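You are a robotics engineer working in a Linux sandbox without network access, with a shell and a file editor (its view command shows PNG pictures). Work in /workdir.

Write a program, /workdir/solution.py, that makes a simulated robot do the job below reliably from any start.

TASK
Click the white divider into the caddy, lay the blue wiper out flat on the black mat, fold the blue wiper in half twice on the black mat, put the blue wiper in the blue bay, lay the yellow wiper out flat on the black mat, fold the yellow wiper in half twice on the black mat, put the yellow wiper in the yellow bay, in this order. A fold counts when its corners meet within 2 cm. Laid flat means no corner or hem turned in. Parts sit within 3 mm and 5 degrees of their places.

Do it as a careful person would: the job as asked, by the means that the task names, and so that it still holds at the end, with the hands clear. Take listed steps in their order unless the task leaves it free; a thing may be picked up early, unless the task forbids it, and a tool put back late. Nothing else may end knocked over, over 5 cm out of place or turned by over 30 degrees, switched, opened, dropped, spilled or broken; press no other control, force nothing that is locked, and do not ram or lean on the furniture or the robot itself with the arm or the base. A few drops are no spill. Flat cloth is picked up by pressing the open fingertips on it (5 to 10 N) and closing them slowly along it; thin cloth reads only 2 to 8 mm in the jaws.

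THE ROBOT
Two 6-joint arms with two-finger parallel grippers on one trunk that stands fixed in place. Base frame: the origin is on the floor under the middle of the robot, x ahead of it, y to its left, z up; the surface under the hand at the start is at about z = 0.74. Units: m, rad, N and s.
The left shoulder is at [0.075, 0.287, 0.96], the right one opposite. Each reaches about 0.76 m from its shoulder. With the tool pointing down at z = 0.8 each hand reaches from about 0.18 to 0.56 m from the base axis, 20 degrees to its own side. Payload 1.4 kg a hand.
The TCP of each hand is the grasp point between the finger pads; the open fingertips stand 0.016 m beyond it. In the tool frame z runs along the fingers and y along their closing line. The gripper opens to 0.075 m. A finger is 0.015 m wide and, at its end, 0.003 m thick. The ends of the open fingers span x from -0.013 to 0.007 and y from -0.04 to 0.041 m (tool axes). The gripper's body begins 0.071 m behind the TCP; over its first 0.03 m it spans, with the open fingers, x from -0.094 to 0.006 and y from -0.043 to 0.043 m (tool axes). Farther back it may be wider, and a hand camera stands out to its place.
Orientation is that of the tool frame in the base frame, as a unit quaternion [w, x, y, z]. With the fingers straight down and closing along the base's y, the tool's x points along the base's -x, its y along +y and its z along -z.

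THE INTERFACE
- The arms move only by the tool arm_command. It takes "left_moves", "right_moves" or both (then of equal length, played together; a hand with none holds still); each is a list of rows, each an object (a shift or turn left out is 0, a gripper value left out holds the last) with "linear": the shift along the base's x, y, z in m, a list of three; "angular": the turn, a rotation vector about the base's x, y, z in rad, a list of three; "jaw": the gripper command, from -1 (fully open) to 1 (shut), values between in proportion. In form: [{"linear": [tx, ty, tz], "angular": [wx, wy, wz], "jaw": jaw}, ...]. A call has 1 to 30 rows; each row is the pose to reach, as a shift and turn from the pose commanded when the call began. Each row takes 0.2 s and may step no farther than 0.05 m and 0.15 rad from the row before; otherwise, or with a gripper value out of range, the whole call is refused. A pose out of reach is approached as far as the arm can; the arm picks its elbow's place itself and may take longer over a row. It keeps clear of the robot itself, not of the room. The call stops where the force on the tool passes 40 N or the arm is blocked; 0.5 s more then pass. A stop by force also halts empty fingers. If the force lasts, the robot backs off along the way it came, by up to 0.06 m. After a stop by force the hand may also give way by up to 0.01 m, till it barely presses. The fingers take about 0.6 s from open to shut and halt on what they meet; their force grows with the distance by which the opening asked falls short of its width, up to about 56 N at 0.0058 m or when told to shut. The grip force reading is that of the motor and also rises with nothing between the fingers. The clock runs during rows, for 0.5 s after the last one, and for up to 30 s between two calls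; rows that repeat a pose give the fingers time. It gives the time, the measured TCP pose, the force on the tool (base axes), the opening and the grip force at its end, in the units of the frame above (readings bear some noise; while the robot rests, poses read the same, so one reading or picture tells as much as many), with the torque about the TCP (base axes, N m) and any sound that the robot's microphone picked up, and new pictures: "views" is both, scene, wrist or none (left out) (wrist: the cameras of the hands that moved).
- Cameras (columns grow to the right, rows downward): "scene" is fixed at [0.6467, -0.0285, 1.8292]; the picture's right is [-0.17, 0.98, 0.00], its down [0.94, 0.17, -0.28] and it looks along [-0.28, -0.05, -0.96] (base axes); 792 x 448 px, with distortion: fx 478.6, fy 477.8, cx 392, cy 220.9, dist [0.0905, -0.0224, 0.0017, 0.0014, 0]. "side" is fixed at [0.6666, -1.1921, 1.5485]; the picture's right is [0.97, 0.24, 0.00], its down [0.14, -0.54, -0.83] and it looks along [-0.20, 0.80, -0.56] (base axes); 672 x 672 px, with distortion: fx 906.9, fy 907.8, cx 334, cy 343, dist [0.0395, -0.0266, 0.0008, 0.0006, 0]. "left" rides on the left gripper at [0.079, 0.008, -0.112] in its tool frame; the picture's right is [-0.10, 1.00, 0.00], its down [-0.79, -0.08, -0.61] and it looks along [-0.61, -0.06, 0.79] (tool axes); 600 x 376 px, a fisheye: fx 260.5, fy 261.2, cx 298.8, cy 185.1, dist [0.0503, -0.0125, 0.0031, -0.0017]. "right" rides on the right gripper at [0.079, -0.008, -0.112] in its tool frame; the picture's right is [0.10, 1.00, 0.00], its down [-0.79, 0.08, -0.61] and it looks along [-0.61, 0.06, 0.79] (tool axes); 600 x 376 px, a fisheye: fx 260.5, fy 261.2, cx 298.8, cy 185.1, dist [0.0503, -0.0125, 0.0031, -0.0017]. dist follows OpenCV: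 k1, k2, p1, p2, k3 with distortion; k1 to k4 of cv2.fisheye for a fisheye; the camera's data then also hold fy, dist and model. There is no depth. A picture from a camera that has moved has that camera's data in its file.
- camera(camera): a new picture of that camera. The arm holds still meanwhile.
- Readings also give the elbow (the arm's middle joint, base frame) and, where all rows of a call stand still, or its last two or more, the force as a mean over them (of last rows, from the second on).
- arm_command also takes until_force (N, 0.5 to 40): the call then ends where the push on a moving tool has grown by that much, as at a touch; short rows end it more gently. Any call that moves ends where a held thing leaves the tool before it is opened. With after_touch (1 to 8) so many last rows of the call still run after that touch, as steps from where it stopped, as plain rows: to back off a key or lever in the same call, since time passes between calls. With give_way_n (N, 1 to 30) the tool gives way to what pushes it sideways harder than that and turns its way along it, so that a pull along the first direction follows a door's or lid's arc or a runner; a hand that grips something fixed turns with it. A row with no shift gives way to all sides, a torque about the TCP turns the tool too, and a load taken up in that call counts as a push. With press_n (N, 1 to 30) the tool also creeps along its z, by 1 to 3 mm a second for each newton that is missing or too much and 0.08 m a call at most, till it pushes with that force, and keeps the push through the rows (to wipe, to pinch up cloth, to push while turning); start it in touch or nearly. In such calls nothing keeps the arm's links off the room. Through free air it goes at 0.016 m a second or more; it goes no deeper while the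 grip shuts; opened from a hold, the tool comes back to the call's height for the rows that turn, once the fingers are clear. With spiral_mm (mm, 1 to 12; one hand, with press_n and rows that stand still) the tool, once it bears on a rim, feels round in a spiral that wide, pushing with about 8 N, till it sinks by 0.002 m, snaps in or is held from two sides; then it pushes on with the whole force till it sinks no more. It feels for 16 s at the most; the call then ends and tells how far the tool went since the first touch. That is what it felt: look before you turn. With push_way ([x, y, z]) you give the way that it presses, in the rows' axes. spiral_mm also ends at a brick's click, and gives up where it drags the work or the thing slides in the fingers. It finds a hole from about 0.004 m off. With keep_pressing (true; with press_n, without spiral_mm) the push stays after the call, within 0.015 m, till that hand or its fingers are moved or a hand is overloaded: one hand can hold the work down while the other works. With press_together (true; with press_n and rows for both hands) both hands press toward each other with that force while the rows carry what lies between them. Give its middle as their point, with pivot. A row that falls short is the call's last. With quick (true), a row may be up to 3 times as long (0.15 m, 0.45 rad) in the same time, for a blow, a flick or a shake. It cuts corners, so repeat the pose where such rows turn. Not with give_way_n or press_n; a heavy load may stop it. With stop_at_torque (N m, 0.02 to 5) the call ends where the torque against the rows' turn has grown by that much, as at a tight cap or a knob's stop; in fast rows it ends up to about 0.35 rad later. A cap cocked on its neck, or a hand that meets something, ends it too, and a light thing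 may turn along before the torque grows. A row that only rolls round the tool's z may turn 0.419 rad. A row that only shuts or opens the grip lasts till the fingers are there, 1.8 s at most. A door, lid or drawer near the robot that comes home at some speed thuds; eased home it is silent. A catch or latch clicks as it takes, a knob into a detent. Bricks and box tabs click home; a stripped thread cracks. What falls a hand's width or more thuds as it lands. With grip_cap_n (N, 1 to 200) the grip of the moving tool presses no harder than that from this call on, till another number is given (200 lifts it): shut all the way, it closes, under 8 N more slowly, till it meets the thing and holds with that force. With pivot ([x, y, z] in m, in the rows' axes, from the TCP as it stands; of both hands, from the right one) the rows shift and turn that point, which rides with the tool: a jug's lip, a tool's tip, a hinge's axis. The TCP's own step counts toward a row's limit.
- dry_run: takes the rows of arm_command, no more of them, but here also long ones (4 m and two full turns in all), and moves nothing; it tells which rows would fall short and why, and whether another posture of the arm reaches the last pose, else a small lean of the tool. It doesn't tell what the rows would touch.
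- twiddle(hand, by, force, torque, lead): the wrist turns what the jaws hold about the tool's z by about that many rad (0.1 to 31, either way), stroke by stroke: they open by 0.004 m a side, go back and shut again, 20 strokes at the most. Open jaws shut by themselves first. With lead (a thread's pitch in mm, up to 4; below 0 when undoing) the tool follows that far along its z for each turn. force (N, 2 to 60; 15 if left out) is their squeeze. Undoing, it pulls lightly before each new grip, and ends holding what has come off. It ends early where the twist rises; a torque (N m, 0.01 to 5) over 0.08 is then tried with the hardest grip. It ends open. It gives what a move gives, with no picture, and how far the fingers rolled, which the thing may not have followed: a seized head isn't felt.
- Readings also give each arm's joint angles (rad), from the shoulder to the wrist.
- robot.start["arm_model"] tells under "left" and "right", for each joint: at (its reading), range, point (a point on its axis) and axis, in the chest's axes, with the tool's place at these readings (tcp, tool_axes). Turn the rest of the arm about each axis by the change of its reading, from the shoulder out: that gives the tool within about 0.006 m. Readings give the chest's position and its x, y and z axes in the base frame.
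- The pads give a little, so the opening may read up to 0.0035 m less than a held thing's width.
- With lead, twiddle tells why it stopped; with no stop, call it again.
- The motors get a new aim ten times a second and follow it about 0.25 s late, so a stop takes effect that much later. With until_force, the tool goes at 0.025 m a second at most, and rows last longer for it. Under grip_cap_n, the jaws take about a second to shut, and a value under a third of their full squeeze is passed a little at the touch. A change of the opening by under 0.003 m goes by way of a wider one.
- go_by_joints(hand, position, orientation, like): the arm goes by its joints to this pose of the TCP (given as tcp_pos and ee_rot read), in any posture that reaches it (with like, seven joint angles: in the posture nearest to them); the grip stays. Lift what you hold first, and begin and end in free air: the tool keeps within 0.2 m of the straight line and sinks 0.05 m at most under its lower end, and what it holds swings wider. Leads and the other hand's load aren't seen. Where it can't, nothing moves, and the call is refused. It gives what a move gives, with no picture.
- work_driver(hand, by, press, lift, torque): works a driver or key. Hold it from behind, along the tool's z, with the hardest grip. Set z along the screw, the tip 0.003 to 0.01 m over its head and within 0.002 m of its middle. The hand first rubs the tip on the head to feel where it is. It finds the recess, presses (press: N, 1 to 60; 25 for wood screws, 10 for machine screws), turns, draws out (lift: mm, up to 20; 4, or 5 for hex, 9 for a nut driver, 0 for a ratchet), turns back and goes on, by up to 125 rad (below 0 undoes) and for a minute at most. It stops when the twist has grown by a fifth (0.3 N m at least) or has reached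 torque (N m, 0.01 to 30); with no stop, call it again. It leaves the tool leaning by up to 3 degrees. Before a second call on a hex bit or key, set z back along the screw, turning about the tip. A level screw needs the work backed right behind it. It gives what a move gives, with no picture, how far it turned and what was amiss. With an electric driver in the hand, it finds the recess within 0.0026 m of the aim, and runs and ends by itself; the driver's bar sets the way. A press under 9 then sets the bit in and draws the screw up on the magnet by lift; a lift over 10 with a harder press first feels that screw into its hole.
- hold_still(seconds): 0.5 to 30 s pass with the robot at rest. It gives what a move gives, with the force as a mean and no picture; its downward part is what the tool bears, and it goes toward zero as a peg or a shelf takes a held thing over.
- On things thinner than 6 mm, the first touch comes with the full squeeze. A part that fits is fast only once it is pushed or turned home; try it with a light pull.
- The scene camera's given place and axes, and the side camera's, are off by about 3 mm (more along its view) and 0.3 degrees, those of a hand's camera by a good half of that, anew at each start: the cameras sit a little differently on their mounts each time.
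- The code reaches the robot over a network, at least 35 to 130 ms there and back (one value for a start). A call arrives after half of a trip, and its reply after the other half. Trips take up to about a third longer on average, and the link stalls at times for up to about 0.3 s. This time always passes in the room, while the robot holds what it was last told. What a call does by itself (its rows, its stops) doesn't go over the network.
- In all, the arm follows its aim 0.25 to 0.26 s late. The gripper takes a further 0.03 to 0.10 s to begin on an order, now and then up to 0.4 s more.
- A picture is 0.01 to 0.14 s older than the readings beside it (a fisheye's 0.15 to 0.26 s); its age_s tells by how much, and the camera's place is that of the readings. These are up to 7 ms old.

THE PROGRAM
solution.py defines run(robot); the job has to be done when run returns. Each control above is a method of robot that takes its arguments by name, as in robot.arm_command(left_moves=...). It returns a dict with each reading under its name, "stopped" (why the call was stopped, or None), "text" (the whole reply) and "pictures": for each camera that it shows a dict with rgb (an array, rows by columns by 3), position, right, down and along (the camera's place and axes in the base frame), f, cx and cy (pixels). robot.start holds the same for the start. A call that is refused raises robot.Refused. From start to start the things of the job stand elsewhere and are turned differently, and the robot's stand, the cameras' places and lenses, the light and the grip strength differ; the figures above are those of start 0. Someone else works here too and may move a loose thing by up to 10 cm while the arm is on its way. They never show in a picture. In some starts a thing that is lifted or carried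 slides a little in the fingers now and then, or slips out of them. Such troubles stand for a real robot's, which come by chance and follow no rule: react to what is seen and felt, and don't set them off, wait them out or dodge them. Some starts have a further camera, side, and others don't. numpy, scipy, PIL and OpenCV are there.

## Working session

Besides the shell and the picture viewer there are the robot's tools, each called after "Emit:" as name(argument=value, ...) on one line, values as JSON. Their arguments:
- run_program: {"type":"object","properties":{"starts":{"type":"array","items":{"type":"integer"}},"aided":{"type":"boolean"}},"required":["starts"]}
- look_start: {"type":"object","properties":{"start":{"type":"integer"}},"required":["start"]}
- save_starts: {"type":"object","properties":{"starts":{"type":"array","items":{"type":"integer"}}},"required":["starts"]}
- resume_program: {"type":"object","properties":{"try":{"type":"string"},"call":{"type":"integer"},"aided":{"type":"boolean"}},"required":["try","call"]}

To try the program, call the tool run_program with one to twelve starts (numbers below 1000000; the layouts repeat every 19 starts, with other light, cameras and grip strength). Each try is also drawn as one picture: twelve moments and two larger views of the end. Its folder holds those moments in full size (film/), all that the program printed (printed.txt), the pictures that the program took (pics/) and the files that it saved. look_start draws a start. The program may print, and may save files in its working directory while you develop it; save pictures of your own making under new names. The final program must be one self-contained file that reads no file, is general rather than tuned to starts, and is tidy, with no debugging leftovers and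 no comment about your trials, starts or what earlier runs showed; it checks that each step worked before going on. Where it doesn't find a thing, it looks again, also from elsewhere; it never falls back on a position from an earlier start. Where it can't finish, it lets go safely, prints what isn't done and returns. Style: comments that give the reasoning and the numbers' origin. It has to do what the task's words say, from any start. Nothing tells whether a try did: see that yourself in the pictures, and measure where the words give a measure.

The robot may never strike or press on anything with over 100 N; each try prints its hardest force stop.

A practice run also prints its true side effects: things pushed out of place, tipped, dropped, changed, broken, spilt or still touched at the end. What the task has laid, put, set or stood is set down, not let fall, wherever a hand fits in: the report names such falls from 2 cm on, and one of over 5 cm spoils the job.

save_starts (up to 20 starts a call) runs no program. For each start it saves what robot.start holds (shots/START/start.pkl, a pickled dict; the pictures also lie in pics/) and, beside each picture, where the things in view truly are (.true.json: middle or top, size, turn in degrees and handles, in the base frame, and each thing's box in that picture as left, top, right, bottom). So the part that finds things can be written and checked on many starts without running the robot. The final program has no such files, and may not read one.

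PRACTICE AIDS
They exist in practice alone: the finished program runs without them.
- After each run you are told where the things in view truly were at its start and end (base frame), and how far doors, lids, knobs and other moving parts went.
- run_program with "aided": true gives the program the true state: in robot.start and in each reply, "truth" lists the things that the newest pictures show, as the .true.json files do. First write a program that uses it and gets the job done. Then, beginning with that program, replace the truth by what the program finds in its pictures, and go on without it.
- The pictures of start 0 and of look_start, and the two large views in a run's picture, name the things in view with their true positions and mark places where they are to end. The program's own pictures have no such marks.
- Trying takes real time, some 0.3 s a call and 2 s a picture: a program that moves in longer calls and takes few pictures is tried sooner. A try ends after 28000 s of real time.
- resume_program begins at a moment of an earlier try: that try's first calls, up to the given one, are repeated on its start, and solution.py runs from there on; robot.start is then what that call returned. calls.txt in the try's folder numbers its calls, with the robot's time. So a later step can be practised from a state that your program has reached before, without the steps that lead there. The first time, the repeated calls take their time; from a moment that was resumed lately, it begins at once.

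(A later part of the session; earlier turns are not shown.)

Emit:
run_program(starts=[124,125,126,127,128,129,130,131,132,133,134,135], aided=true)

```text
start 124: the program ran to its end; ended at 501 s after 143 calls; force stops 0; side effects: none; picture: runs/231_start124/film.png
truly, at the start (base frame, m): white divider middle [0.292, -0.375, 0.771], turned -179.0 degrees; blue wiper middle [0.279, 0.178, 0.761], its own corners [[0.22, 0.261, 0.741], [0.244, 0.174, 0.741], [0.274, 0.081, 0.741], [0.348, 0.257, 0.743]], 31% lying open; black mat top [0.42, -0.14, 0.743], turned -90.0 degrees; blue bay top [0.306, -0.51, 0.744], turned -90.0 degrees; yellow wiper middle [0.552, 0.156, 0.757], its own corners [[0.547, 0.228, 0.741], [0.605, 0.148, 0.741], [0.592, 0.043, 0.744], [0.429, 0.215, 0.741]], 36% lying open; yellow bay top [0.494, -0.51, 0.744], turned -90.0 degrees; wiper caddy middle [0.4, -0.51, 0.758], turned -90.0 degrees
truly, at the end (base frame, m): white divider middle [0.4, -0.51, 0.775], turned 90.0 degrees; blue wiper middle [0.451, -0.15, 0.745], its own corners [[0.59, -0.296, 0.744], [0.309, -0.29, 0.744], [0.311, -0.006, 0.744], [0.593, -0.016, 0.754]], 98% lying open; black mat top [0.42, -0.14, 0.743], turned -90.0 degrees; blue bay top [0.306, -0.51, 0.744], turned -90.0 degrees; yellow wiper middle [0.552, 0.156, 0.757], its own corners [[0.547, 0.228, 0.741], [0.605, 0.148, 0.741], [0.592, 0.043, 0.744], [0.428, 0.215, 0.741]], 36% lying open; yellow bay top [0.494, -0.51, 0.744], turned -90.0 degrees; wiper caddy middle [0.4, -0.51, 0.758], turned -90.0 degrees

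start 125: the program ran to its end; ended at 913 s after 283 calls; force stops 0; side effects: none; picture: runs/231_start125/film.png
truly, at the start (base frame, m): white divider middle [0.37, -0.22, 0.771], turned 0.0 degrees; blue wiper middle [0.295, 0.321, 0.76], its own corners [[0.241, 0.409, 0.741], [0.261, 0.308, 0.741], [0.294, 0.225, 0.741], [0.361, 0.392, 0.743]], 31% lying open; black mat top [0.42, 0.01, 0.743], turned -90.0 degrees; blue bay top [0.306, -0.36, 0.744], turned -90.0 degrees; yellow wiper middle [0.557, 0.359, 0.758], its own corners [[0.553, 0.424, 0.742], [0.609, 0.351, 0.741], [0.625, 0.281, 0.741], [0.429, 0.354, 0.741]], 32% lying open; yellow bay top [0.494, -0.36, 0.744], turned -90.0 degrees; wiper caddy middle [0.4, -0.36, 0.758], turned -90.0 degrees
truly, at the end (base frame, m): white divider middle [0.4, -0.36, 0.775], turned -90.0 degrees; blue wiper middle [0.316, -0.356, 0.75], its own corners [[0.397, -0.314, 0.762], [0.389, -0.302, 0.758], [0.371, -0.28, 0.759], [0.366, -0.301, 0.747]], 27% lying open; black mat top [0.42, 0.01, 0.743], turned -90.0 degrees; blue bay top [0.306, -0.36, 0.744], turned -90.0 degrees; yellow wiper middle [0.408, -0.046, 0.745], its own corners [[0.265, 0.096, 0.746], [0.537, 0.084, 0.744], [0.552, -0.185, 0.748], [0.298, -0.166, 0.759]], 95% lying open; yellow bay top [0.494, -0.36, 0.744], turned -90.0 degrees; wiper caddy middle [0.4, -0.36, 0.758], turned -90.0 degrees

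start 126: the program ran to its end; ended at 486 s after 140 calls; force stops 0; side effects: none; picture: runs/231_start126/film.png
truly, at the start (base frame, m): white divider middle [0.416, -0.331, 0.771], turned -1.0 degrees; blue wiper middle [0.315, 0.232, 0.76], its own corners [[0.25, 0.313, 0.741], [0.281, 0.217, 0.741], [0.328, 0.131, 0.741], [0.38, 0.312, 0.743]], 30% lying open; black mat top [0.47, -0.09, 0.743], turned -90.0 degrees; blue bay top [0.356, -0.46, 0.744], turned -90.0 degrees; yellow wiper middle [0.609, 0.187, 0.757], its own corners [[0.594, 0.265, 0.741], [0.663, 0.197, 0.741], [0.684, 0.088, 0.747], [0.467, 0.2, 0.741]], 38% lying open; yellow bay top [0.544, -0.46, 0.744], turned -90.0 degrees; wiper caddy middle [0.45, -0.46, 0.758], turned -90.0 degrees
truly, at the end (base frame, m): white divider middle [0.45, -0.46, 0.775], turned -90.0 degrees; blue wiper middle [0.446, -0.12, 0.745], its own corners [[0.585, -0.266, 0.749], [0.592, 0.01, 0.758], [0.308, 0.024, 0.744], [0.298, -0.258, 0.744]], 98% lying open; black mat top [0.47, -0.09, 0.743], turned -90.0 degrees; blue bay top [0.356, -0.46, 0.744], turned -90.0 degrees; yellow wiper middle [0.609, 0.187, 0.757], its own corners [[0.594, 0.265, 0.741], [0.663, 0.197, 0.741], [0.684, 0.088, 0.747], [0.467, 0.2, 0.741]], 38% lying open; yellow bay top [0.544, -0.46, 0.744], turned -90.0 degrees; wiper caddy middle [0.45, -0.46, 0.758], turned -90.0 degrees

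start 127: the program ran to its end; ended at 536 s after 156 calls; force stops 0; side effects: none; picture: runs/231_start127/film.png
truly, at the start (base frame, m): white divider middle [0.445, -0.379, 0.771], turned -2.0 degrees; blue wiper middle [0.338, 0.187, 0.762], its own corners [[0.276, 0.274, 0.741], [0.312, 0.191, 0.741], [0.335, 0.076, 0.744], [0.413, 0.261, 0.743]], 30% lying open; black mat top [0.47, -0.14, 0.743], turned -90.0 degrees; blue bay top [0.356, -0.51, 0.744], turned -90.0 degrees; yellow wiper middle [0.592, 0.119, 0.759], its own corners [[0.548, 0.188, 0.741], [0.638, 0.135, 0.741], [0.677, 0.041, 0.744], [0.482, 0.132, 0.741]], 33% lying open; yellow bay top [0.544, -0.51, 0.744], turned -90.0 degrees; wiper caddy middle [0.45, -0.51, 0.758], turned -90.0 degrees
truly, at the end (base frame, m): white divider middle [0.45, -0.51, 0.775], turned -90.0 degrees; blue wiper middle [0.486, -0.165, 0.746], its own corners [[0.584, -0.301, 0.744], [0.569, -0.064, 0.745], [0.341, -0.03, 0.752], [0.367, -0.312, 0.744]], 88% lying open; black mat top [0.47, -0.14, 0.743], turned -90.0 degrees; blue bay top [0.356, -0.51, 0.744], turned -90.0 degrees; yellow wiper middle [0.592, 0.119, 0.759], its own corners [[0.548, 0.188, 0.741], [0.638, 0.135, 0.741], [0.677, 0.041, 0.744], [0.482, 0.132, 0.741]], 33% lying open; yellow bay top [0.544, -0.51, 0.744], turned -90.0 degrees; wiper caddy middle [0.45, -0.51, 0.758], turned -90.0 degrees

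start 128: the program ran to its end; ended at 310 s after 97 calls; force stops 0; side effects: none; picture: runs/231_start128/film.png
truly, at the start (base frame, m): white divider middle [0.412, -0.226, 0.771], turned 3.0 degrees; blue wiper middle [0.345, 0.321, 0.76], its own corners [[0.291, 0.409, 0.741], [0.311, 0.308, 0.741], [0.344, 0.225, 0.741], [0.411, 0.392, 0.743]], 31% lying open; black mat top [0.47, 0.01, 0.743], turned -90.0 degrees; blue bay top [0.356, -0.36, 0.744], turned -90.0 degrees; yellow wiper middle [0.646, 0.305, 0.756], its own corners [[0.602, 0.373, 0.741], [0.701, 0.328, 0.741], [0.721, 0.206, 0.741], [0.52, 0.295, 0.741]], 36% lying open; yellow bay top [0.544, -0.36, 0.744], turned -90.0 degrees; wiper caddy middle [0.45, -0.36, 0.758], turned -90.0 degrees
truly, at the end (base frame, m): white divider middle [0.45, -0.36, 0.775], turned -90.0 degrees; blue wiper middle [0.407, -0.088, 0.756], its own corners [[0.508, -0.015, 0.744], [0.445, -0.198, 0.749], [0.441, -0.223, 0.741], [0.466, 0.015, 0.747]], 39% lying open; black mat top [0.47, 0.01, 0.743], turned -90.0 degrees; blue bay top [0.356, -0.36, 0.744], turned -90.0 degrees; yellow wiper middle [0.646, 0.305, 0.756], its own corners [[0.602, 0.373, 0.741], [0.701, 0.328, 0.741], [0.721, 0.206, 0.741], [0.52, 0.295, 0.741]], 36% lying open; yellow bay top [0.544, -0.36, 0.744], turned -90.0 degrees; wiper caddy middle [0.45, -0.36, 0.758], turned -90.0 degrees

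start 129: the program ran to its end; ended at 936 s after 313 calls; force stops 0; side effects: none; picture: runs/231_start129/film.png
truly, at the start (base frame, m): white divider middle [0.467, -0.18, 0.771], turned 1.0 degrees; blue wiper middle [0.324, 0.369, 0.762], its own corners [[0.258, 0.447, 0.741], [0.296, 0.369, 0.741], [0.311, 0.278, 0.741], [0.401, 0.44, 0.743]], 28% lying open; black mat top [0.47, 0.06, 0.743], turned -90.0 degrees; blue bay top [0.356, -0.31, 0.744], turned -90.0 degrees; yellow wiper middle [0.583, 0.338, 0.759], its own corners [[0.56, 0.401, 0.741], [0.643, 0.337, 0.741], [0.662, 0.262, 0.744], [0.449, 0.335, 0.741]], 33% lying open; yellow bay top [0.544, -0.31, 0.744], turned -90.0 degrees; wiper caddy middle [0.45, -0.31, 0.758], turned -90.0 degrees
truly, at the end (base frame, m): white divider middle [0.45, -0.31, 0.775], turned -90.0 degrees; blue wiper middle [0.367, -0.331, 0.75], its own corners [[0.427, -0.26, 0.768], [0.427, -0.27, 0.761], [0.445, -0.276, 0.751], [0.439, -0.276, 0.75]], 24% lying open; black mat top [0.47, 0.06, 0.743], turned -90.0 degrees; blue bay top [0.356, -0.31, 0.744], turned -90.0 degrees; yellow wiper middle [0.536, -0.311, 0.748], its own corners [[0.592, -0.229, 0.749], [0.593, -0.246, 0.754], [0.597, -0.236, 0.745], [0.588, -0.228, 0.745]], 26% lying open; yellow bay top [0.544, -0.31, 0.744], turned -90.0 degrees

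start 130: the program ran to its end; ended at 406 s after 123 calls; force stops 0; side effects: none; picture: runs/231_start130/film.png
truly, at the start (base frame, m): white divider middle [0.431, -0.219, 0.771], turned 173.0 degrees; blue wiper middle [0.395, 0.321, 0.76], its own corners [[0.341, 0.409, 0.741], [0.361, 0.308, 0.741], [0.394, 0.225, 0.741], [0.461, 0.392, 0.743]], 31% lying open; black mat top [0.52, 0.01, 0.743], turned -90.0 degrees; blue bay top [0.406, -0.36, 0.744], turned -90.0 degrees; yellow wiper middle [0.65, 0.353, 0.756], its own corners [[0.616, 0.405, 0.741], [0.701, 0.343, 0.741], [0.724, 0.242, 0.741], [0.527, 0.358, 0.741]], 36% lying open; yellow bay top [0.594, -0.36, 0.744], turned -90.0 degrees; wiper caddy middle [0.5, -0.36, 0.758], turned -90.0 degrees
truly, at the end (base frame, m): white divider middle [0.5, -0.36, 0.775], turned 90.0 degrees; blue wiper middle [0.466, 0.004, 0.747], its own corners [[0.587, 0.135, 0.744], [0.332, 0.106, 0.747], [0.326, -0.134, 0.749], [0.586, -0.125, 0.744]], 83% lying open; black mat top [0.52, 0.01, 0.743], turned -90.0 degrees; blue bay top [0.406, -0.36, 0.744], turned -90.0 degrees; yellow wiper middle [0.65, 0.353, 0.756], its own corners [[0.616, 0.405, 0.741], [0.701, 0.343, 0.741], [0.724, 0.242, 0.741], [0.527, 0.358, 0.741]], 36% lying open; yellow bay top [0.594, -0.36, 0.744], turned -90.0 degrees; wiper caddy middle [0.5, -0.36, 0.758], turned -90.0 degrees

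start 131: the program ran to its end; ended at 461 s after 141 calls; force stops 0; side effects: none; picture: runs/231_start131/film.png
truly, at the start (base frame, m): white divider middle [0.452, -0.275, 0.771], turned -2.0 degrees; blue wiper middle [0.337, 0.274, 0.761], its own corners [[0.282, 0.363, 0.744], [0.301, 0.276, 0.741], [0.338, 0.164, 0.741], [0.394, 0.344, 0.741]], 28% lying open; black mat top [0.47, -0.04, 0.743], turned -90.0 degrees; blue bay top [0.356, -0.41, 0.744], turned -90.0 degrees; yellow wiper middle [0.576, 0.238, 0.759], its own corners [[0.556, 0.306, 0.741], [0.645, 0.237, 0.741], [0.648, 0.158, 0.747], [0.471, 0.238, 0.743]], 32% lying open; yellow bay top [0.544, -0.41, 0.744], turned -90.0 degrees; wiper caddy middle [0.45, -0.41, 0.758], turned -90.0 degrees
truly, at the end (base frame, m): white divider middle [0.45, -0.41, 0.775], turned -90.0 degrees; blue wiper middle [0.31, -0.166, 0.755], its own corners [[0.383, -0.048, 0.765], [0.324, -0.204, 0.744], [0.266, -0.121, 0.756], [0.201, -0.212, 0.728]], 32% lying open; black mat top [0.47, -0.04, 0.743], turned -90.0 degrees; blue bay top [0.356, -0.41, 0.744], turned -90.0 degrees; yellow wiper middle [0.576, 0.238, 0.759], its own corners [[0.556, 0.306, 0.741], [0.645, 0.237, 0.741], [0.648, 0.158, 0.747], [0.471, 0.238, 0.743]], 32% lying open; yellow bay top [0.544, -0.41, 0.744], turned -90.0 degrees; wiper caddy middle [0.45, -0.41, 0.758], turned -90.0 degrees

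start 132: the program ran to its end; ended at 719 s after 234 calls; force stops 0; side effects: none; picture: runs/231_start132/film.png
truly, at the start (base frame, m): white divider middle [0.493, -0.229, 0.771], turned 6.0 degrees; blue wiper middle [0.366, 0.348, 0.76], its own corners [[0.303, 0.423, 0.741], [0.339, 0.343, 0.741], [0.39, 0.238, 0.741], [0.406, 0.426, 0.742]], 29% lying open; black mat top [0.52, 0.01, 0.743], turned -90.0 degrees; blue bay top [0.406, -0.36, 0.744], turned -90.0 degrees; yellow wiper middle [0.626, 0.246, 0.76], its own corners [[0.622, 0.319, 0.741], [0.69, 0.246, 0.743], [0.684, 0.135, 0.746], [0.54, 0.278, 0.741]], 32% lying open; yellow bay top [0.594, -0.36, 0.744], turned -90.0 degrees; wiper caddy middle [0.5, -0.36, 0.758], turned -90.0 degrees
truly, at the end (base frame, m): white divider middle [0.5, -0.36, 0.775], turned -90.0 degrees; blue wiper middle [0.412, -0.362, 0.749], its own corners [[0.493, -0.315, 0.752], [0.494, -0.313, 0.747], [0.469, -0.275, 0.749], [0.478, -0.293, 0.745]], 28% lying open; black mat top [0.52, 0.01, 0.743], turned -90.0 degrees; blue bay top [0.406, -0.36, 0.744], turned -90.0 degrees; yellow wiper middle [0.5, -0.01, 0.744], its own corners [[0.638, 0.133, 0.744], [0.643, -0.149, 0.744], [0.359, -0.157, 0.744], [0.383, 0.112, 0.761]], 100% lying open; yellow bay top [0.594, -0.36, 0.744], turned -90.0 degrees; wiper caddy middle [0.5, -0.36, 0.758], turned -90.0 degrees

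start 133: the program ran to its end; ended at 1099 s after 357 calls; force stops 0; side effects: none; picture: runs/231_start133/film.png
truly, at the start (base frame, m): white divider middle [0.473, -0.329, 0.771], turned -3.0 degrees; blue wiper middle [0.311, 0.233, 0.759], its own corners [[0.251, 0.325, 0.741], [0.273, 0.221, 0.741], [0.31, 0.146, 0.741], [0.39, 0.306, 0.743]], 31% lying open; black mat top [0.47, -0.09, 0.743], turned -90.0 degrees; blue bay top [0.356, -0.46, 0.744], turned -90.0 degrees; yellow wiper middle [0.608, 0.206, 0.757], its own corners [[0.574, 0.253, 0.741], [0.655, 0.202, 0.741], [0.692, 0.13, 0.741], [0.486, 0.208, 0.741]], 33% lying open; yellow bay top [0.544, -0.46, 0.744], turned -90.0 degrees; wiper caddy middle [0.45, -0.46, 0.758], turned -90.0 degrees
truly, at the end (base frame, m): white divider middle [0.45, -0.46, 0.775], turned -90.0 degrees; blue wiper middle [0.355, -0.462, 0.751], its own corners [[0.435, -0.408, 0.745], [0.434, -0.43, 0.762], [0.403, -0.381, 0.746], [0.422, -0.394, 0.748]], 29% lying open; black mat top [0.47, -0.09, 0.743], turned -90.0 degrees; blue bay top [0.356, -0.46, 0.744], turned -90.0 degrees; yellow wiper middle [0.548, -0.465, 0.748], its own corners [[0.614, -0.394, 0.752], [0.606, -0.419, 0.764], [0.621, -0.403, 0.749], [0.62, -0.397, 0.749]], 26% lying open; yellow bay top [0.544, -0.46, 0.744], turned -90.0 degrees; wiper caddy middle [0.45, -0.46, 0.758], turned -90.0 degrees; folded blue t-shirt middle [0.452, 0.801, 0.769], turned -89.0 degrees; folded blue t-shirt middle [0.46, 0.792, 0.749], turned -91.0 degrees

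start 134: the program ran to its end; ended at 466 s after 152 calls; force stops 0; side effects: none; picture: runs/231_start134/film.png
truly, at the start (base frame, m): white divider middle [0.438, -0.227, 0.771], turned 1.0 degrees; blue wiper middle [0.395, 0.321, 0.76], its own corners [[0.341, 0.409, 0.741], [0.361, 0.308, 0.741], [0.394, 0.225, 0.741], [0.461, 0.392, 0.743]], 31% lying open; black mat top [0.52, 0.01, 0.743], turned -90.0 degrees; blue bay top [0.406, -0.36, 0.744], turned -90.0 degrees; yellow wiper middle [0.654, 0.312, 0.756], its own corners [[0.636, 0.361, 0.741], [0.703, 0.306, 0.741], [0.707, 0.198, 0.75], [0.52, 0.35, 0.741]], 36% lying open; yellow bay top [0.594, -0.36, 0.744], turned -90.0 degrees; wiper caddy middle [0.5, -0.36, 0.758], turned -90.0 degrees
truly, at the end (base frame, m): white divider middle [0.406, -0.482, 0.775], turned -76.0 degrees; blue wiper middle [0.342, -0.032, 0.749], its own corners [[0.412, 0.04, 0.744], [0.421, 0.011, 0.746], [0.423, 0.014, 0.744], [0.412, 0.013, 0.76]], 27% lying open; black mat top [0.52, 0.01, 0.743], turned -90.0 degrees; blue bay top [0.315, -0.504, 0.744], turned -76.0 degrees; yellow wiper middle [0.654, 0.312, 0.756], its own corners [[0.636, 0.361, 0.741], [0.703, 0.306, 0.741], [0.707, 0.198, 0.75], [0.52, 0.35, 0.741]], 36% lying open; yellow bay top [0.498, -0.459, 0.744], turned -76.0 degrees; wiper caddy middle [0.406, -0.482, 0.758], turned -76.0 degrees

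start 135: the program ran to its end; ended at 383 s after 113 calls; force stops 0; side effects: none; picture: runs/231_start135/film.png
truly, at the start (base frame, m): white divider middle [0.424, -0.333, 0.771], turned 2.0 degrees; blue wiper middle [0.321, 0.248, 0.762], its own corners [[0.276, 0.338, 0.741], [0.282, 0.236, 0.741], [0.331, 0.142, 0.741], [0.39, 0.315, 0.743]], 30% lying open; black mat top [0.47, -0.09, 0.743], turned -90.0 degrees; blue bay top [0.356, -0.46, 0.744], turned -90.0 degrees; yellow wiper middle [0.576, 0.195, 0.758], its own corners [[0.566, 0.26, 0.741], [0.625, 0.181, 0.741], [0.621, 0.081, 0.744], [0.458, 0.233, 0.741]], 33% lying open; yellow bay top [0.544, -0.46, 0.744], turned -90.0 degrees; wiper caddy middle [0.45, -0.46, 0.758], turned -90.0 degrees
truly, at the end (base frame, m): white divider middle [0.45, -0.46, 0.775], turned -90.0 degrees; blue wiper middle [0.405, -0.102, 0.746], its own corners [[0.534, 0.049, 0.744], [0.547, -0.235, 0.747], [0.272, -0.247, 0.745], [0.264, 0.026, 0.744]], 92% lying open; black mat top [0.47, -0.09, 0.743], turned -90.0 degrees; blue bay top [0.356, -0.46, 0.744], turned -90.0 degrees; yellow wiper middle [0.576, 0.195, 0.758], its own corners [[0.566, 0.26, 0.741], [0.625, 0.181, 0.741], [0.621, 0.081, 0.744], [0.458, 0.233, 0.741]], 33% lying open; yellow bay top [0.544, -0.46, 0.744], turned -90.0 degrees; wiper caddy middle [0.45, -0.46, 0.758], turned -90.0 degrees
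```

```bash
cd /workdir; python3 an.py notes+flats+table 231
```

```text
03:25:51
124 done 0 sees [14, 0] Laying blue : it is not in fingers x2; Giving up: it does not lie flat
125 done 1 sees [11, 14] Laying yellow : it is not in fingers; Giving up: it does not lie flat
126 done 0 sees [14, 0] Laying blue : it is not in fingers; Giving up: it does not lie flat
127 done 0 sees [14, 0] Divider: it has slid in fingers; Laying blue : it is not in fingers x2; Laying blue : it has been moved; Giving up: it does not lie flat
128 done 0 sees [10, 0] Folding blue : corners of first fold do not meet; Giving up: its corners do not meet
129 done 2 sees [12, 5] 
130 done 0 sees [14, 0] Laying blue : it is not in fingers; Giving up: it does not lie flat
131 done 0 sees [14, 0] Laying blue : it is not in fingers x5; Laying blue : it has been moved; Laying blue : a hand was blocked x2; Giving up: it does not lie flat
132 done 1 sees [6, 14] Laying yellow : it is not in fingers x2; Giving up: it does not lie flat
133 done 2 sees [11, 10] 
134 done 0 sees [6, 0] Putting blue : it has been moved; Putting blue : it is not in fingers x2; Giving up: it is not inside its bay
135 done 0 sees [14, 0] Laying blue : it has been moved; Giving up: it does not lie flat
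124: (29)Ts(42)Hnn(39)Hsn(50)Hnn(41)S(42)Hsn(40)S(42)Hnn(47)S(47)Hsn(80)Hnn!(79)Hns!(77)Hnn(k26 b22 w10 s-2)21
125: (31)Tn(35)Hsn(60)Hnn(74)Hnn(77)Hsn(72)S(75)Hsn(k30 b18 w12 s6)30(k15 b25 w11 s7)21(k9 b20 w11 s2)21(k9 b22 w10 s3) // (30)Tn(49)S(51)Hnn(82)Hns!(80)Hnn(73)Hsn(k51 b26 w18 s-38)30(k47 b20 w8 s-26)21(k45 b21 w5 s-21)30(k39 b24 w4 s-24)21(k41 b30 w10 s-18)21(k45 b24 w22 s-21)30(k51 b29 w32 s-29)Hsn(k42 b37 w21 s-26)30
126: (29)Tn(37)Hsn(69)Hnn(71)Hsn(73)S(72)Hnn(k33 b32 w36 s-6)Hsn!(84)Hnn(81)Hsn(79)Hsn(79)S(77)Hnn(k22 b20 w7 s8)21(k6 b19 w6 s0)30
127: (28)Tn(37)Hsn(76)Hnn(76)Hss(80)S(79)Hnn!(79)Hsn(k36 b41 w30 s10)Hsn(81)Hns!(81)Hns!(79)S(75)Hnn(80)Hnn(78)Hsn
128: (29)Tn(36)Hss(k13 b41 w8 s-18)30(k3 b35 w3 s-6)21(k-1 b36 w3 s-5)21(k0 b32 w3 s-7)21(k0 b35 w4 s-6)21(k1 b32 w3 s-8)30(k0 b35 w3 s-4) // 
129: (27)Tn(34)Hsn(71)Hnn(76)Hsn(74)Hnn(73)S(69)Hnn(65)Hsn(k29 b26 w13 s10)30(k5 b26 w7 s4)21(k7 b26 w8 s1)21(k7 b26 w7 s2) // (31)Tn(38)Hnn(k35 b20 w12 s7)21(k5 b18 w4 s2)30(k2 b18 w4 s0) // 
130: (31)Tn(38)Hss(k26 b41 w24 s-22)30(k1 b32 w2 s-7)21(k0 b34 w2 s-6)30(k-1 b26 w3 s-7)21(k-2 b34 w3 s-7)30(k-1 b24 w2 s-6)20(k-3 b34 w2 s-2)30(k-2 b28 w2 s-3)Hnn(k28 b24 w33 s8)Hns(80)S(82)Hnn(81)Hsn!
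131: (26)Tn!(25)Ts!(25)Hnn(38)Hsn(51)Hnn!(49)Hns!(49)Hnn(39)Hss(71)Hnn(72)Hns!(25)Tn!(25)Tn(31)Hss!(31)Hnn!
132: (28)Tn(39)Hsn(83)Hnn(k26 b15 w11 s-5)21(k4 b15 w3 s1)30(k2 b15 w5 s2) // (30)Tn(60)Hns!(57)Hnn(73)Hsn(k33 b44 w26 s-5)Hnn!(k36 b24 w15 s0)21(k23 b32 w18 s8)30(k17 b30 w12 s6)21(k17 b32 w13 s8)30(k8 b36 w7 s4)21(k6 b36 w7 s3)21(k8 b40 w7 s2)Hnn(k25 b36 w15 s0)21(k9 b40 w6 s3)30
133: (30)Tn(34)Hnn(40)Hnn(41)S(43)Hsn(44)S(37)Hsn(64)Hsn(k25 b24 w9 s2)30(k9 b22 w6 s2)21(k6 b19 w4 s1) // (31)Tn(50)Hnn(65)Hnn(58)Hns(k49 b19 w25 s16)Hnn(78)Hsn(k53 b26 w10 s-11)30(k9 b22 w5 s-5)21(k3 b28 w3 s1)30(k3 b26 w3 s1) // 
134: (31)Tn(36)Hss(k39 b35 w45 s-38)Hnn(k40 b24 w10 s-17)21(k3 b22 w4 s-3)30(k1 b22 w4 s-3) // 
135: (29)Hnn!(29)Hnn(43)Hsn(k47 b20 w14 s-6)30(k41 b16 w12 s-12)21(k35 b16 w11 s-15)21(k35 b17 w14 s-16)30(k38 b17 w15 s-12)30(k35 b17 w12 s-16)21(k32 b16 w10 s-14)21(k36 b18 w16 s-19)30(k37 b16 w16 s-13)30(k39 b15 w17 s-17)21(k39 b17 w16 s-18)Hnn
start shear | fold1 d far,near lat far,near | same turned | lat after crease | G first,before,held,taut xL xR eL eR | end UF UN LN (lat) spread top | stowed
0 128b@76 -19|-17 -27   0  16
0 129y@245 -1| -1   2   2  -4| -2   0   1  -2|  2  -1|  4  13  12  12 x13 12  10|-16 -10   2 (  2  -3   8) =21 21| 17  21
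0 132b@78   5|  4   4   0  -2|  4   4   0  -1|  2  -1|  2   5   9   8 x11  5  10|  1   3  26 (  0  17  33) =42 26| 42  47
1 125b@123  2|  5   1  -3  -2| 11   3  -3   3| -1   2| -1   1   0   0 x11  3  11|  1  -9  14 ( -7  21  15) =34 25| 29  43
1 129b@129  9|  9   5 -10  -1|  8   4  -9   0| -6   1| -6   6   7   7 x13 11  -5| 14 -49 -18 ( 15 -29 -25) =77 29| 73  29
1 133b@139  1| -2   1   2   7| -2  -1   3   7|  2   5|  8   4  -1  -9 x11  4  18|-10   4   2 (  4  53  19) =57 29| 56  60
2 133y@302 -9|-14  -1   0  -3|-14  -4  -1   0| -3   2| 12  11  12  11 x11 13  11|-17 -12  -5 (  1  -7  -4) =23 19| 23  30
2 134b@79  -6|-13  -3  -3  -2|-13  -7  -3   2| -4   5|  6   3   4   3 x13  1  -1|-26 -23 -26 ( -5 -16 -16) =31 22| 31  30  31
```

```bash
cd /workdir; ls; wc -l parts/* tmp/parts_0300/*; cat build.py; cat solution.py
```

```text
__pycache__
an.py
build.py
dev.py
ex.py
exp1.py
exp2.py
hs.py
lg
lib0.py
mock.py
parts
pics
res
runs
shots
show.py
sn.py
solution.py
start0
t1.py
t2.py
t3.py
t4.py
t5.py
t6.py
t7.py
t8.py
t9.py
t_col.py
t_err.py
t_loc.py
tab.py
tmp
vis.py
   132 parts/10_geometry.py
    98 parts/20_landmarks.py
   340 parts/30_arms.py
   187 parts/40_bench.py
   202 parts/50_divider.py
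   145 parts/60_outline.py
   228 parts/70_handling.py
   225 parts/75_flat.py
   200 parts/80_fold.py
   139 parts/85_stow.py
   132 tmp/parts_0300/10_geometry.py
    98 tmp/parts_0300/20_landmarks.py
   336 tmp/parts_0300/30_arms.py
   187 tmp/parts_0300/40_bench.py
   202 tmp/parts_0300/50_divider.py
   145 tmp/parts_0300/60_outline.py
   205 tmp/parts_0300/70_handling.py
   218 tmp/parts_0300/75_flat.py
   202 tmp/parts_0300/80_fold.py
   139 tmp/parts_0300/85_stow.py
  3760 total
"""Concatenate the parts into a self-contained solution.py."""
import glob,re,sys
s=''.join(open(f).read() for f in sorted(glob.glob('/workdir/parts/*.py')))
s=''.join(l for l in s.splitlines(True) if not re.match(r'\s*(print\("TEST|DEBUG\()',l))
s=re.sub(r'\n{4,}','\n\n\n',s).rstrip()+'\n'
open('/workdir/solution.py','w').write(s); compile(s,'s','exec'); print(len(s.splitlines()),'lines; long:',sum(len(l)>100 for l in s.splitlines()))
import sys; sys.path.insert(0,'/workdir')
from dev import *
@guard
def run(robot):
    lab(robot,[dict(),dict(up=0.09),dict(light=0.018),dict(up=0.09,light=0)],rounds=14)
```

```bash
cd /workdir; cat parts/10_geometry.py parts/20_landmarks.py
```

```text
import itertools
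import re

import cv2
import numpy as np
from scipy.ndimage import binary_fill_holes, gaussian_filter1d, maximum_filter1d
from scipy.spatial.transform import Rotation

# ----------------------------------------------------------------------------------------------
# Geometry and cameras. Lengths are in m; headings and tilts are in degrees.
# ----------------------------------------------------------------------------------------------

TABLE_Z = 0.74  # from the robot's description
UP = np.array([0.0, 0.0, 1.0])
norm = np.linalg.norm


class Trouble(Exception):
    """A step could not be done."""


def need(result, otherwise):
    """Pass a result on, or end the step where there is none."""
    if result is None or result is False or result is np.False_:
        raise Trouble(otherwise)
    return result


def listed(item):
    return item if isinstance(item, list) else [item]


def wrap(angle, period=360):
    return (angle + period / 2) % period - period / 2


def heading(v):
    return np.degrees(np.arctan2(v[1], v[0]))


def toward(angle):
    return np.array([np.cos(np.radians(angle)), np.sin(np.radians(angle)), 0.0])


def spun(v, angle):
    return Rotation.from_euler("z", angle, degrees=True).apply(v)


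def unit(v):
    return np.asarray(v, float) / (norm(v) + 1e-12)


def at(point, z):
    return np.array([point[0], point[1], z])


def mix(a, b, share):
    return a + (b - a) * share


def rectangle(middle, length, width, angle):
    """Corners, anticlockwise, of a level rectangle whose length lies along the heading."""
    u, v = toward(angle) * length / 2, toward(angle + 90) * width / 2
    return middle + np.array([-u - v, u - v, u + v, v - u])


def depth_inside(polygon, points):
    """How far each point lies inside a convex anticlockwise polygon (below 0: outside)."""
    a = np.asarray(polygon)[:, :2]
    along = np.roll(a, -1, axis=0) - a
    inward = np.column_stack([-along[:, 1], along[:, 0]]) / norm(along, axis=1)[:, None]
    return (np.asarray(points)[..., :2] @ inward.T - (a * inward).sum(1)).min(-1)


def project(cam, points):
    """Pixels of points in the base frame, by OpenCV's two lens models."""
    d = np.asarray(points, float) - cam["position"]
    x, y, z = d @ cam["right"], d @ cam["down"], d @ cam["along"]
    k = cam.get("dist", np.zeros(5))
    if cam.get("model") == "fisheye":
        r = np.hypot(x, y) + 1e-12
        t = np.arctan2(r, z)
        t2 = t * t
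        s = t * (1 + t2 * (k[0] + t2 * (k[1] + t2 * (k[2] + t2 * k[3])))) / r
        u, v = x * s, y * s
    else:
        a, b = x / z, y / z
        r2 = a * a + b * b
        s = 1 + r2 * (k[0] + r2 * (k[1] + r2 * k[4]))
        u = a * s + 2 * k[2] * a * b + k[3] * (r2 + 2 * a * a)
        v = b * s + k[2] * (r2 + 2 * b * b) + 2 * k[3] * a * b
    return np.stack([cam["f"] * u + cam["cx"], cam.get("fy", cam["f"]) * v + cam["cy"]], -1)


def sample(image, pixels):
    pixels = pixels.astype(np.float32)
    return cv2.remap(image, pixels[..., 0], pixels[..., 1], cv2.INTER_LINEAR)


def displaced(cam, error, pivot):
    """The camera turned by the rotation vector error[:3] about pivot and shifted by error[3:]."""
    turn = Rotation.from_rotvec(error[:3]).as_matrix()
    axes = {name: turn @ cam[name] for name in ("right", "down", "along")}
    return dict(cam, position=pivot + turn @ (cam["position"] - pivot) + error[3:], **axes)


class TopView:
    """A picture redrawn on a level plane: rows run along the base's x, columns along its y."""

    def __init__(self, cam, low, high, z, pitch):
        self.low, self.z, self.pitch = np.asarray(low[:2], float), z, pitch
        self.points = self.grid(low, high, z, pitch)
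        pixels = project(cam, self.points)
        self.rgb = sample(cam["rgb"].astype(np.float32), pixels)
        self.seen = sample(cam["clear"].astype(np.float32), pixels) > 0.99
        self.seen &= (self.points - cam["position"]) @ cam["along"] > 0

    @staticmethod
    def grid(low, high, z, pitch):
        x, y = np.meshgrid(np.arange(low[0], high[0], pitch), np.arange(low[1], high[1], pitch),
                           indexing="ij")
        return np.stack([x, y, np.full_like(x, z)], -1)

    def place(self, cells):
        """Base-frame points of OpenCV (column, row) cells."""
        xy = self.low + np.reshape(cells, (-1, 2))[:, ::-1] * self.pitch
        return np.column_stack([xy, np.full(len(xy), self.z)])

    def cell(self, points):
        return ((np.asarray(points)[..., :2] - self.low) / self.pitch)[..., ::-1]


# ----------------------------------------------------------------------------------------------
# Straight edges as landmarks. The hand is truly some degrees and millimetres from where it is
# read, so its camera is located by the borders of the mat, the table top and the bay labels.
# ----------------------------------------------------------------------------------------------

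GREEN_EDGE, LABEL_EDGE = 0, 1  # what lies on an edge's bright side


def greenish(rgb, in_glare=0.02):
    """Where the table top shows. Ratios of channels stay the same in shade, but pale in glare."""
    log = np.log(rgb + 6)
    green = log[..., 1] - (log[..., 0] + log[..., 2]) / 2  # table about 0.2, grey things 0
    least = np.interp(rgb[..., 1], [130, 200], [0.08, in_glare])
    return (green > least) & (np.abs(log[..., 0] - log[..., 2] + 0.08) < 0.42)


def coloured(rgb):
    """Where something is strongly blue or yellow."""
    return np.abs(np.log((rgb[..., 0] + 6) / (rgb[..., 2] + 6))) > 0.55


def edge_points(polygon, bright_inside, kind, step):
    """Rows of (point, direction to the bright side, kind) round an anticlockwise polygon."""
    rows = []
    for a, b in zip(polygon, np.roll(polygon, -1, axis=0)):
        along = unit(b - a)
        bright = np.cross(UP, along) * (1 if bright_inside else -1)
        rows += [[*(a + along * s), *bright, kind]
                 for s in np.arange(step, norm(b - a) - step / 2, step)]
    return np.array(rows)


def edge_layers(cam):
    """Brightness, is table green, is strongly coloured, is not hidden."""
    rgb = cv2.GaussianBlur(cam["rgb"].astype(np.float32), (0, 0), 0.7)
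    soft = cv2.GaussianBlur(rgb, (0, 0), 1.0)
    return np.dstack([rgb.max(-1), greenish(soft), coloured(soft), cam["clear"]])


def match_edges(cam, layers, edges, reach):
    """Seek each edge point up to reach pixels across its edge: indices, pixels, normals."""
    points, bright = edges[:, :3], edges[:, 3:6]
    pixel = project(cam, points)
    along = project(cam, points + 0.001 * np.cross(bright, UP)) - pixel
    normal = along[:, ::-1] * [-1, 1] / (norm(along, axis=1)[:, None] + 1e-12)
    per_mm = ((project(cam, points + 0.001 * bright) - pixel) * normal).sum(1)
    normal *= np.sign(per_mm)[:, None]
    shown = ((pixel > 3) & (pixel < np.array(layers.shape[1::-1]) - 4)).all(1)
    ahead = (points - cam["position"]) @ cam["along"] > 0.02
    index = np.flatnonzero(shown & ahead & (np.abs(per_mm) > 0.1))
    if not len(index):
        return index, pixel[index], normal[index]
    steps = np.arange(-reach - 4, reach + 4.01, 0.5)
    line = sample(layers, pixel[index, None] + steps[:, None] * normal[index, None])
    k = 7  # the two sides are read 3.5 pixels from the edge, outside the lens's blur
    steps, here, light, dark = steps[k:-k], line[:, k:-k], line[:, 2 * k:], line[:, :-2 * k]
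    slope = line[:, k + 1:1 - k, 0] - line[:, k - 1:-1 - k, 0]
    good = (light[..., 3] > 0.99) & (dark[..., 3] > 0.99) & (dark[..., 1:3] < 0.5).all(-1)
    good &= light[..., 0] + 4 > 1.2 * (dark[..., 0] + 4)
    label = (light[..., 2] > 0.5) | (light[..., 0] > 200)  # coloured, or bleached by glare
    good &= np.where(edges[index, 6, None] == GREEN_EDGE, light[..., 1] > 0.5, label)
    good[:, 1:-1] &= (slope[:, 1:-1] >= slope[:, :-2]) & (slope[:, 1:-1] > slope[:, 2:])
    good[:, [0, -1]] = False
    score = good * slope / (here[..., 0] + 10) * np.exp(-0.5 * (steps / reach) ** 2)
    row = np.flatnonzero(score.max(1) > 0.03)
    peak, index = score.argmax(1)[row], index[row]
    a, b, c = (slope[row, peak + i] for i in (-1, 0, 1))
    offset = steps[peak] + 0.25 * (a - c) / (a - 2 * b + c - 1e-9)
    return index, pixel[index] + offset[:, None] * normal[index], normal[index]


def fit_edges(cam_of, layers, edges, guess, spread, reaches):
    """Robustly fit the parameters x of cam_of(x), narrowing the search from round to round.

    spread is the covariance of the guess. Gives x, the information that the picture alone
    holds about x, and the indices of the edge points that fit within a pixel.
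    """
    x, prior = guess.copy(), np.linalg.inv(spread)
    for reach in reaches:
        index, pixel, normal = match_edges(cam_of(x), layers, edges, reach)
        if len(index) < 6:
            return guess, np.zeros_like(prior), index[:0]

        def miss(v):
            return ((project(cam_of(v), edges[index, :3]) - pixel) * normal).sum(1)

        now, step = miss(x), np.zeros(len(x))
        slope = np.column_stack([(miss(x + 1e-4 * e) - now) / 1e-4 for e in np.eye(len(x))])
        for scale in reach / np.array([2, 3, 5, 7, 7]):
            left = now + slope @ step
            weight = 1 / (1 + (left / scale) ** 2) / (2 * scale) ** 2
            information = slope.T @ (slope * weight[:, None])
            step -= np.linalg.solve(information + prior,
                                    slope.T @ (weight * left) + prior @ (x + step - guess))
        x = x + step
    return x, information, index[np.abs(miss(x)) < 1]
```

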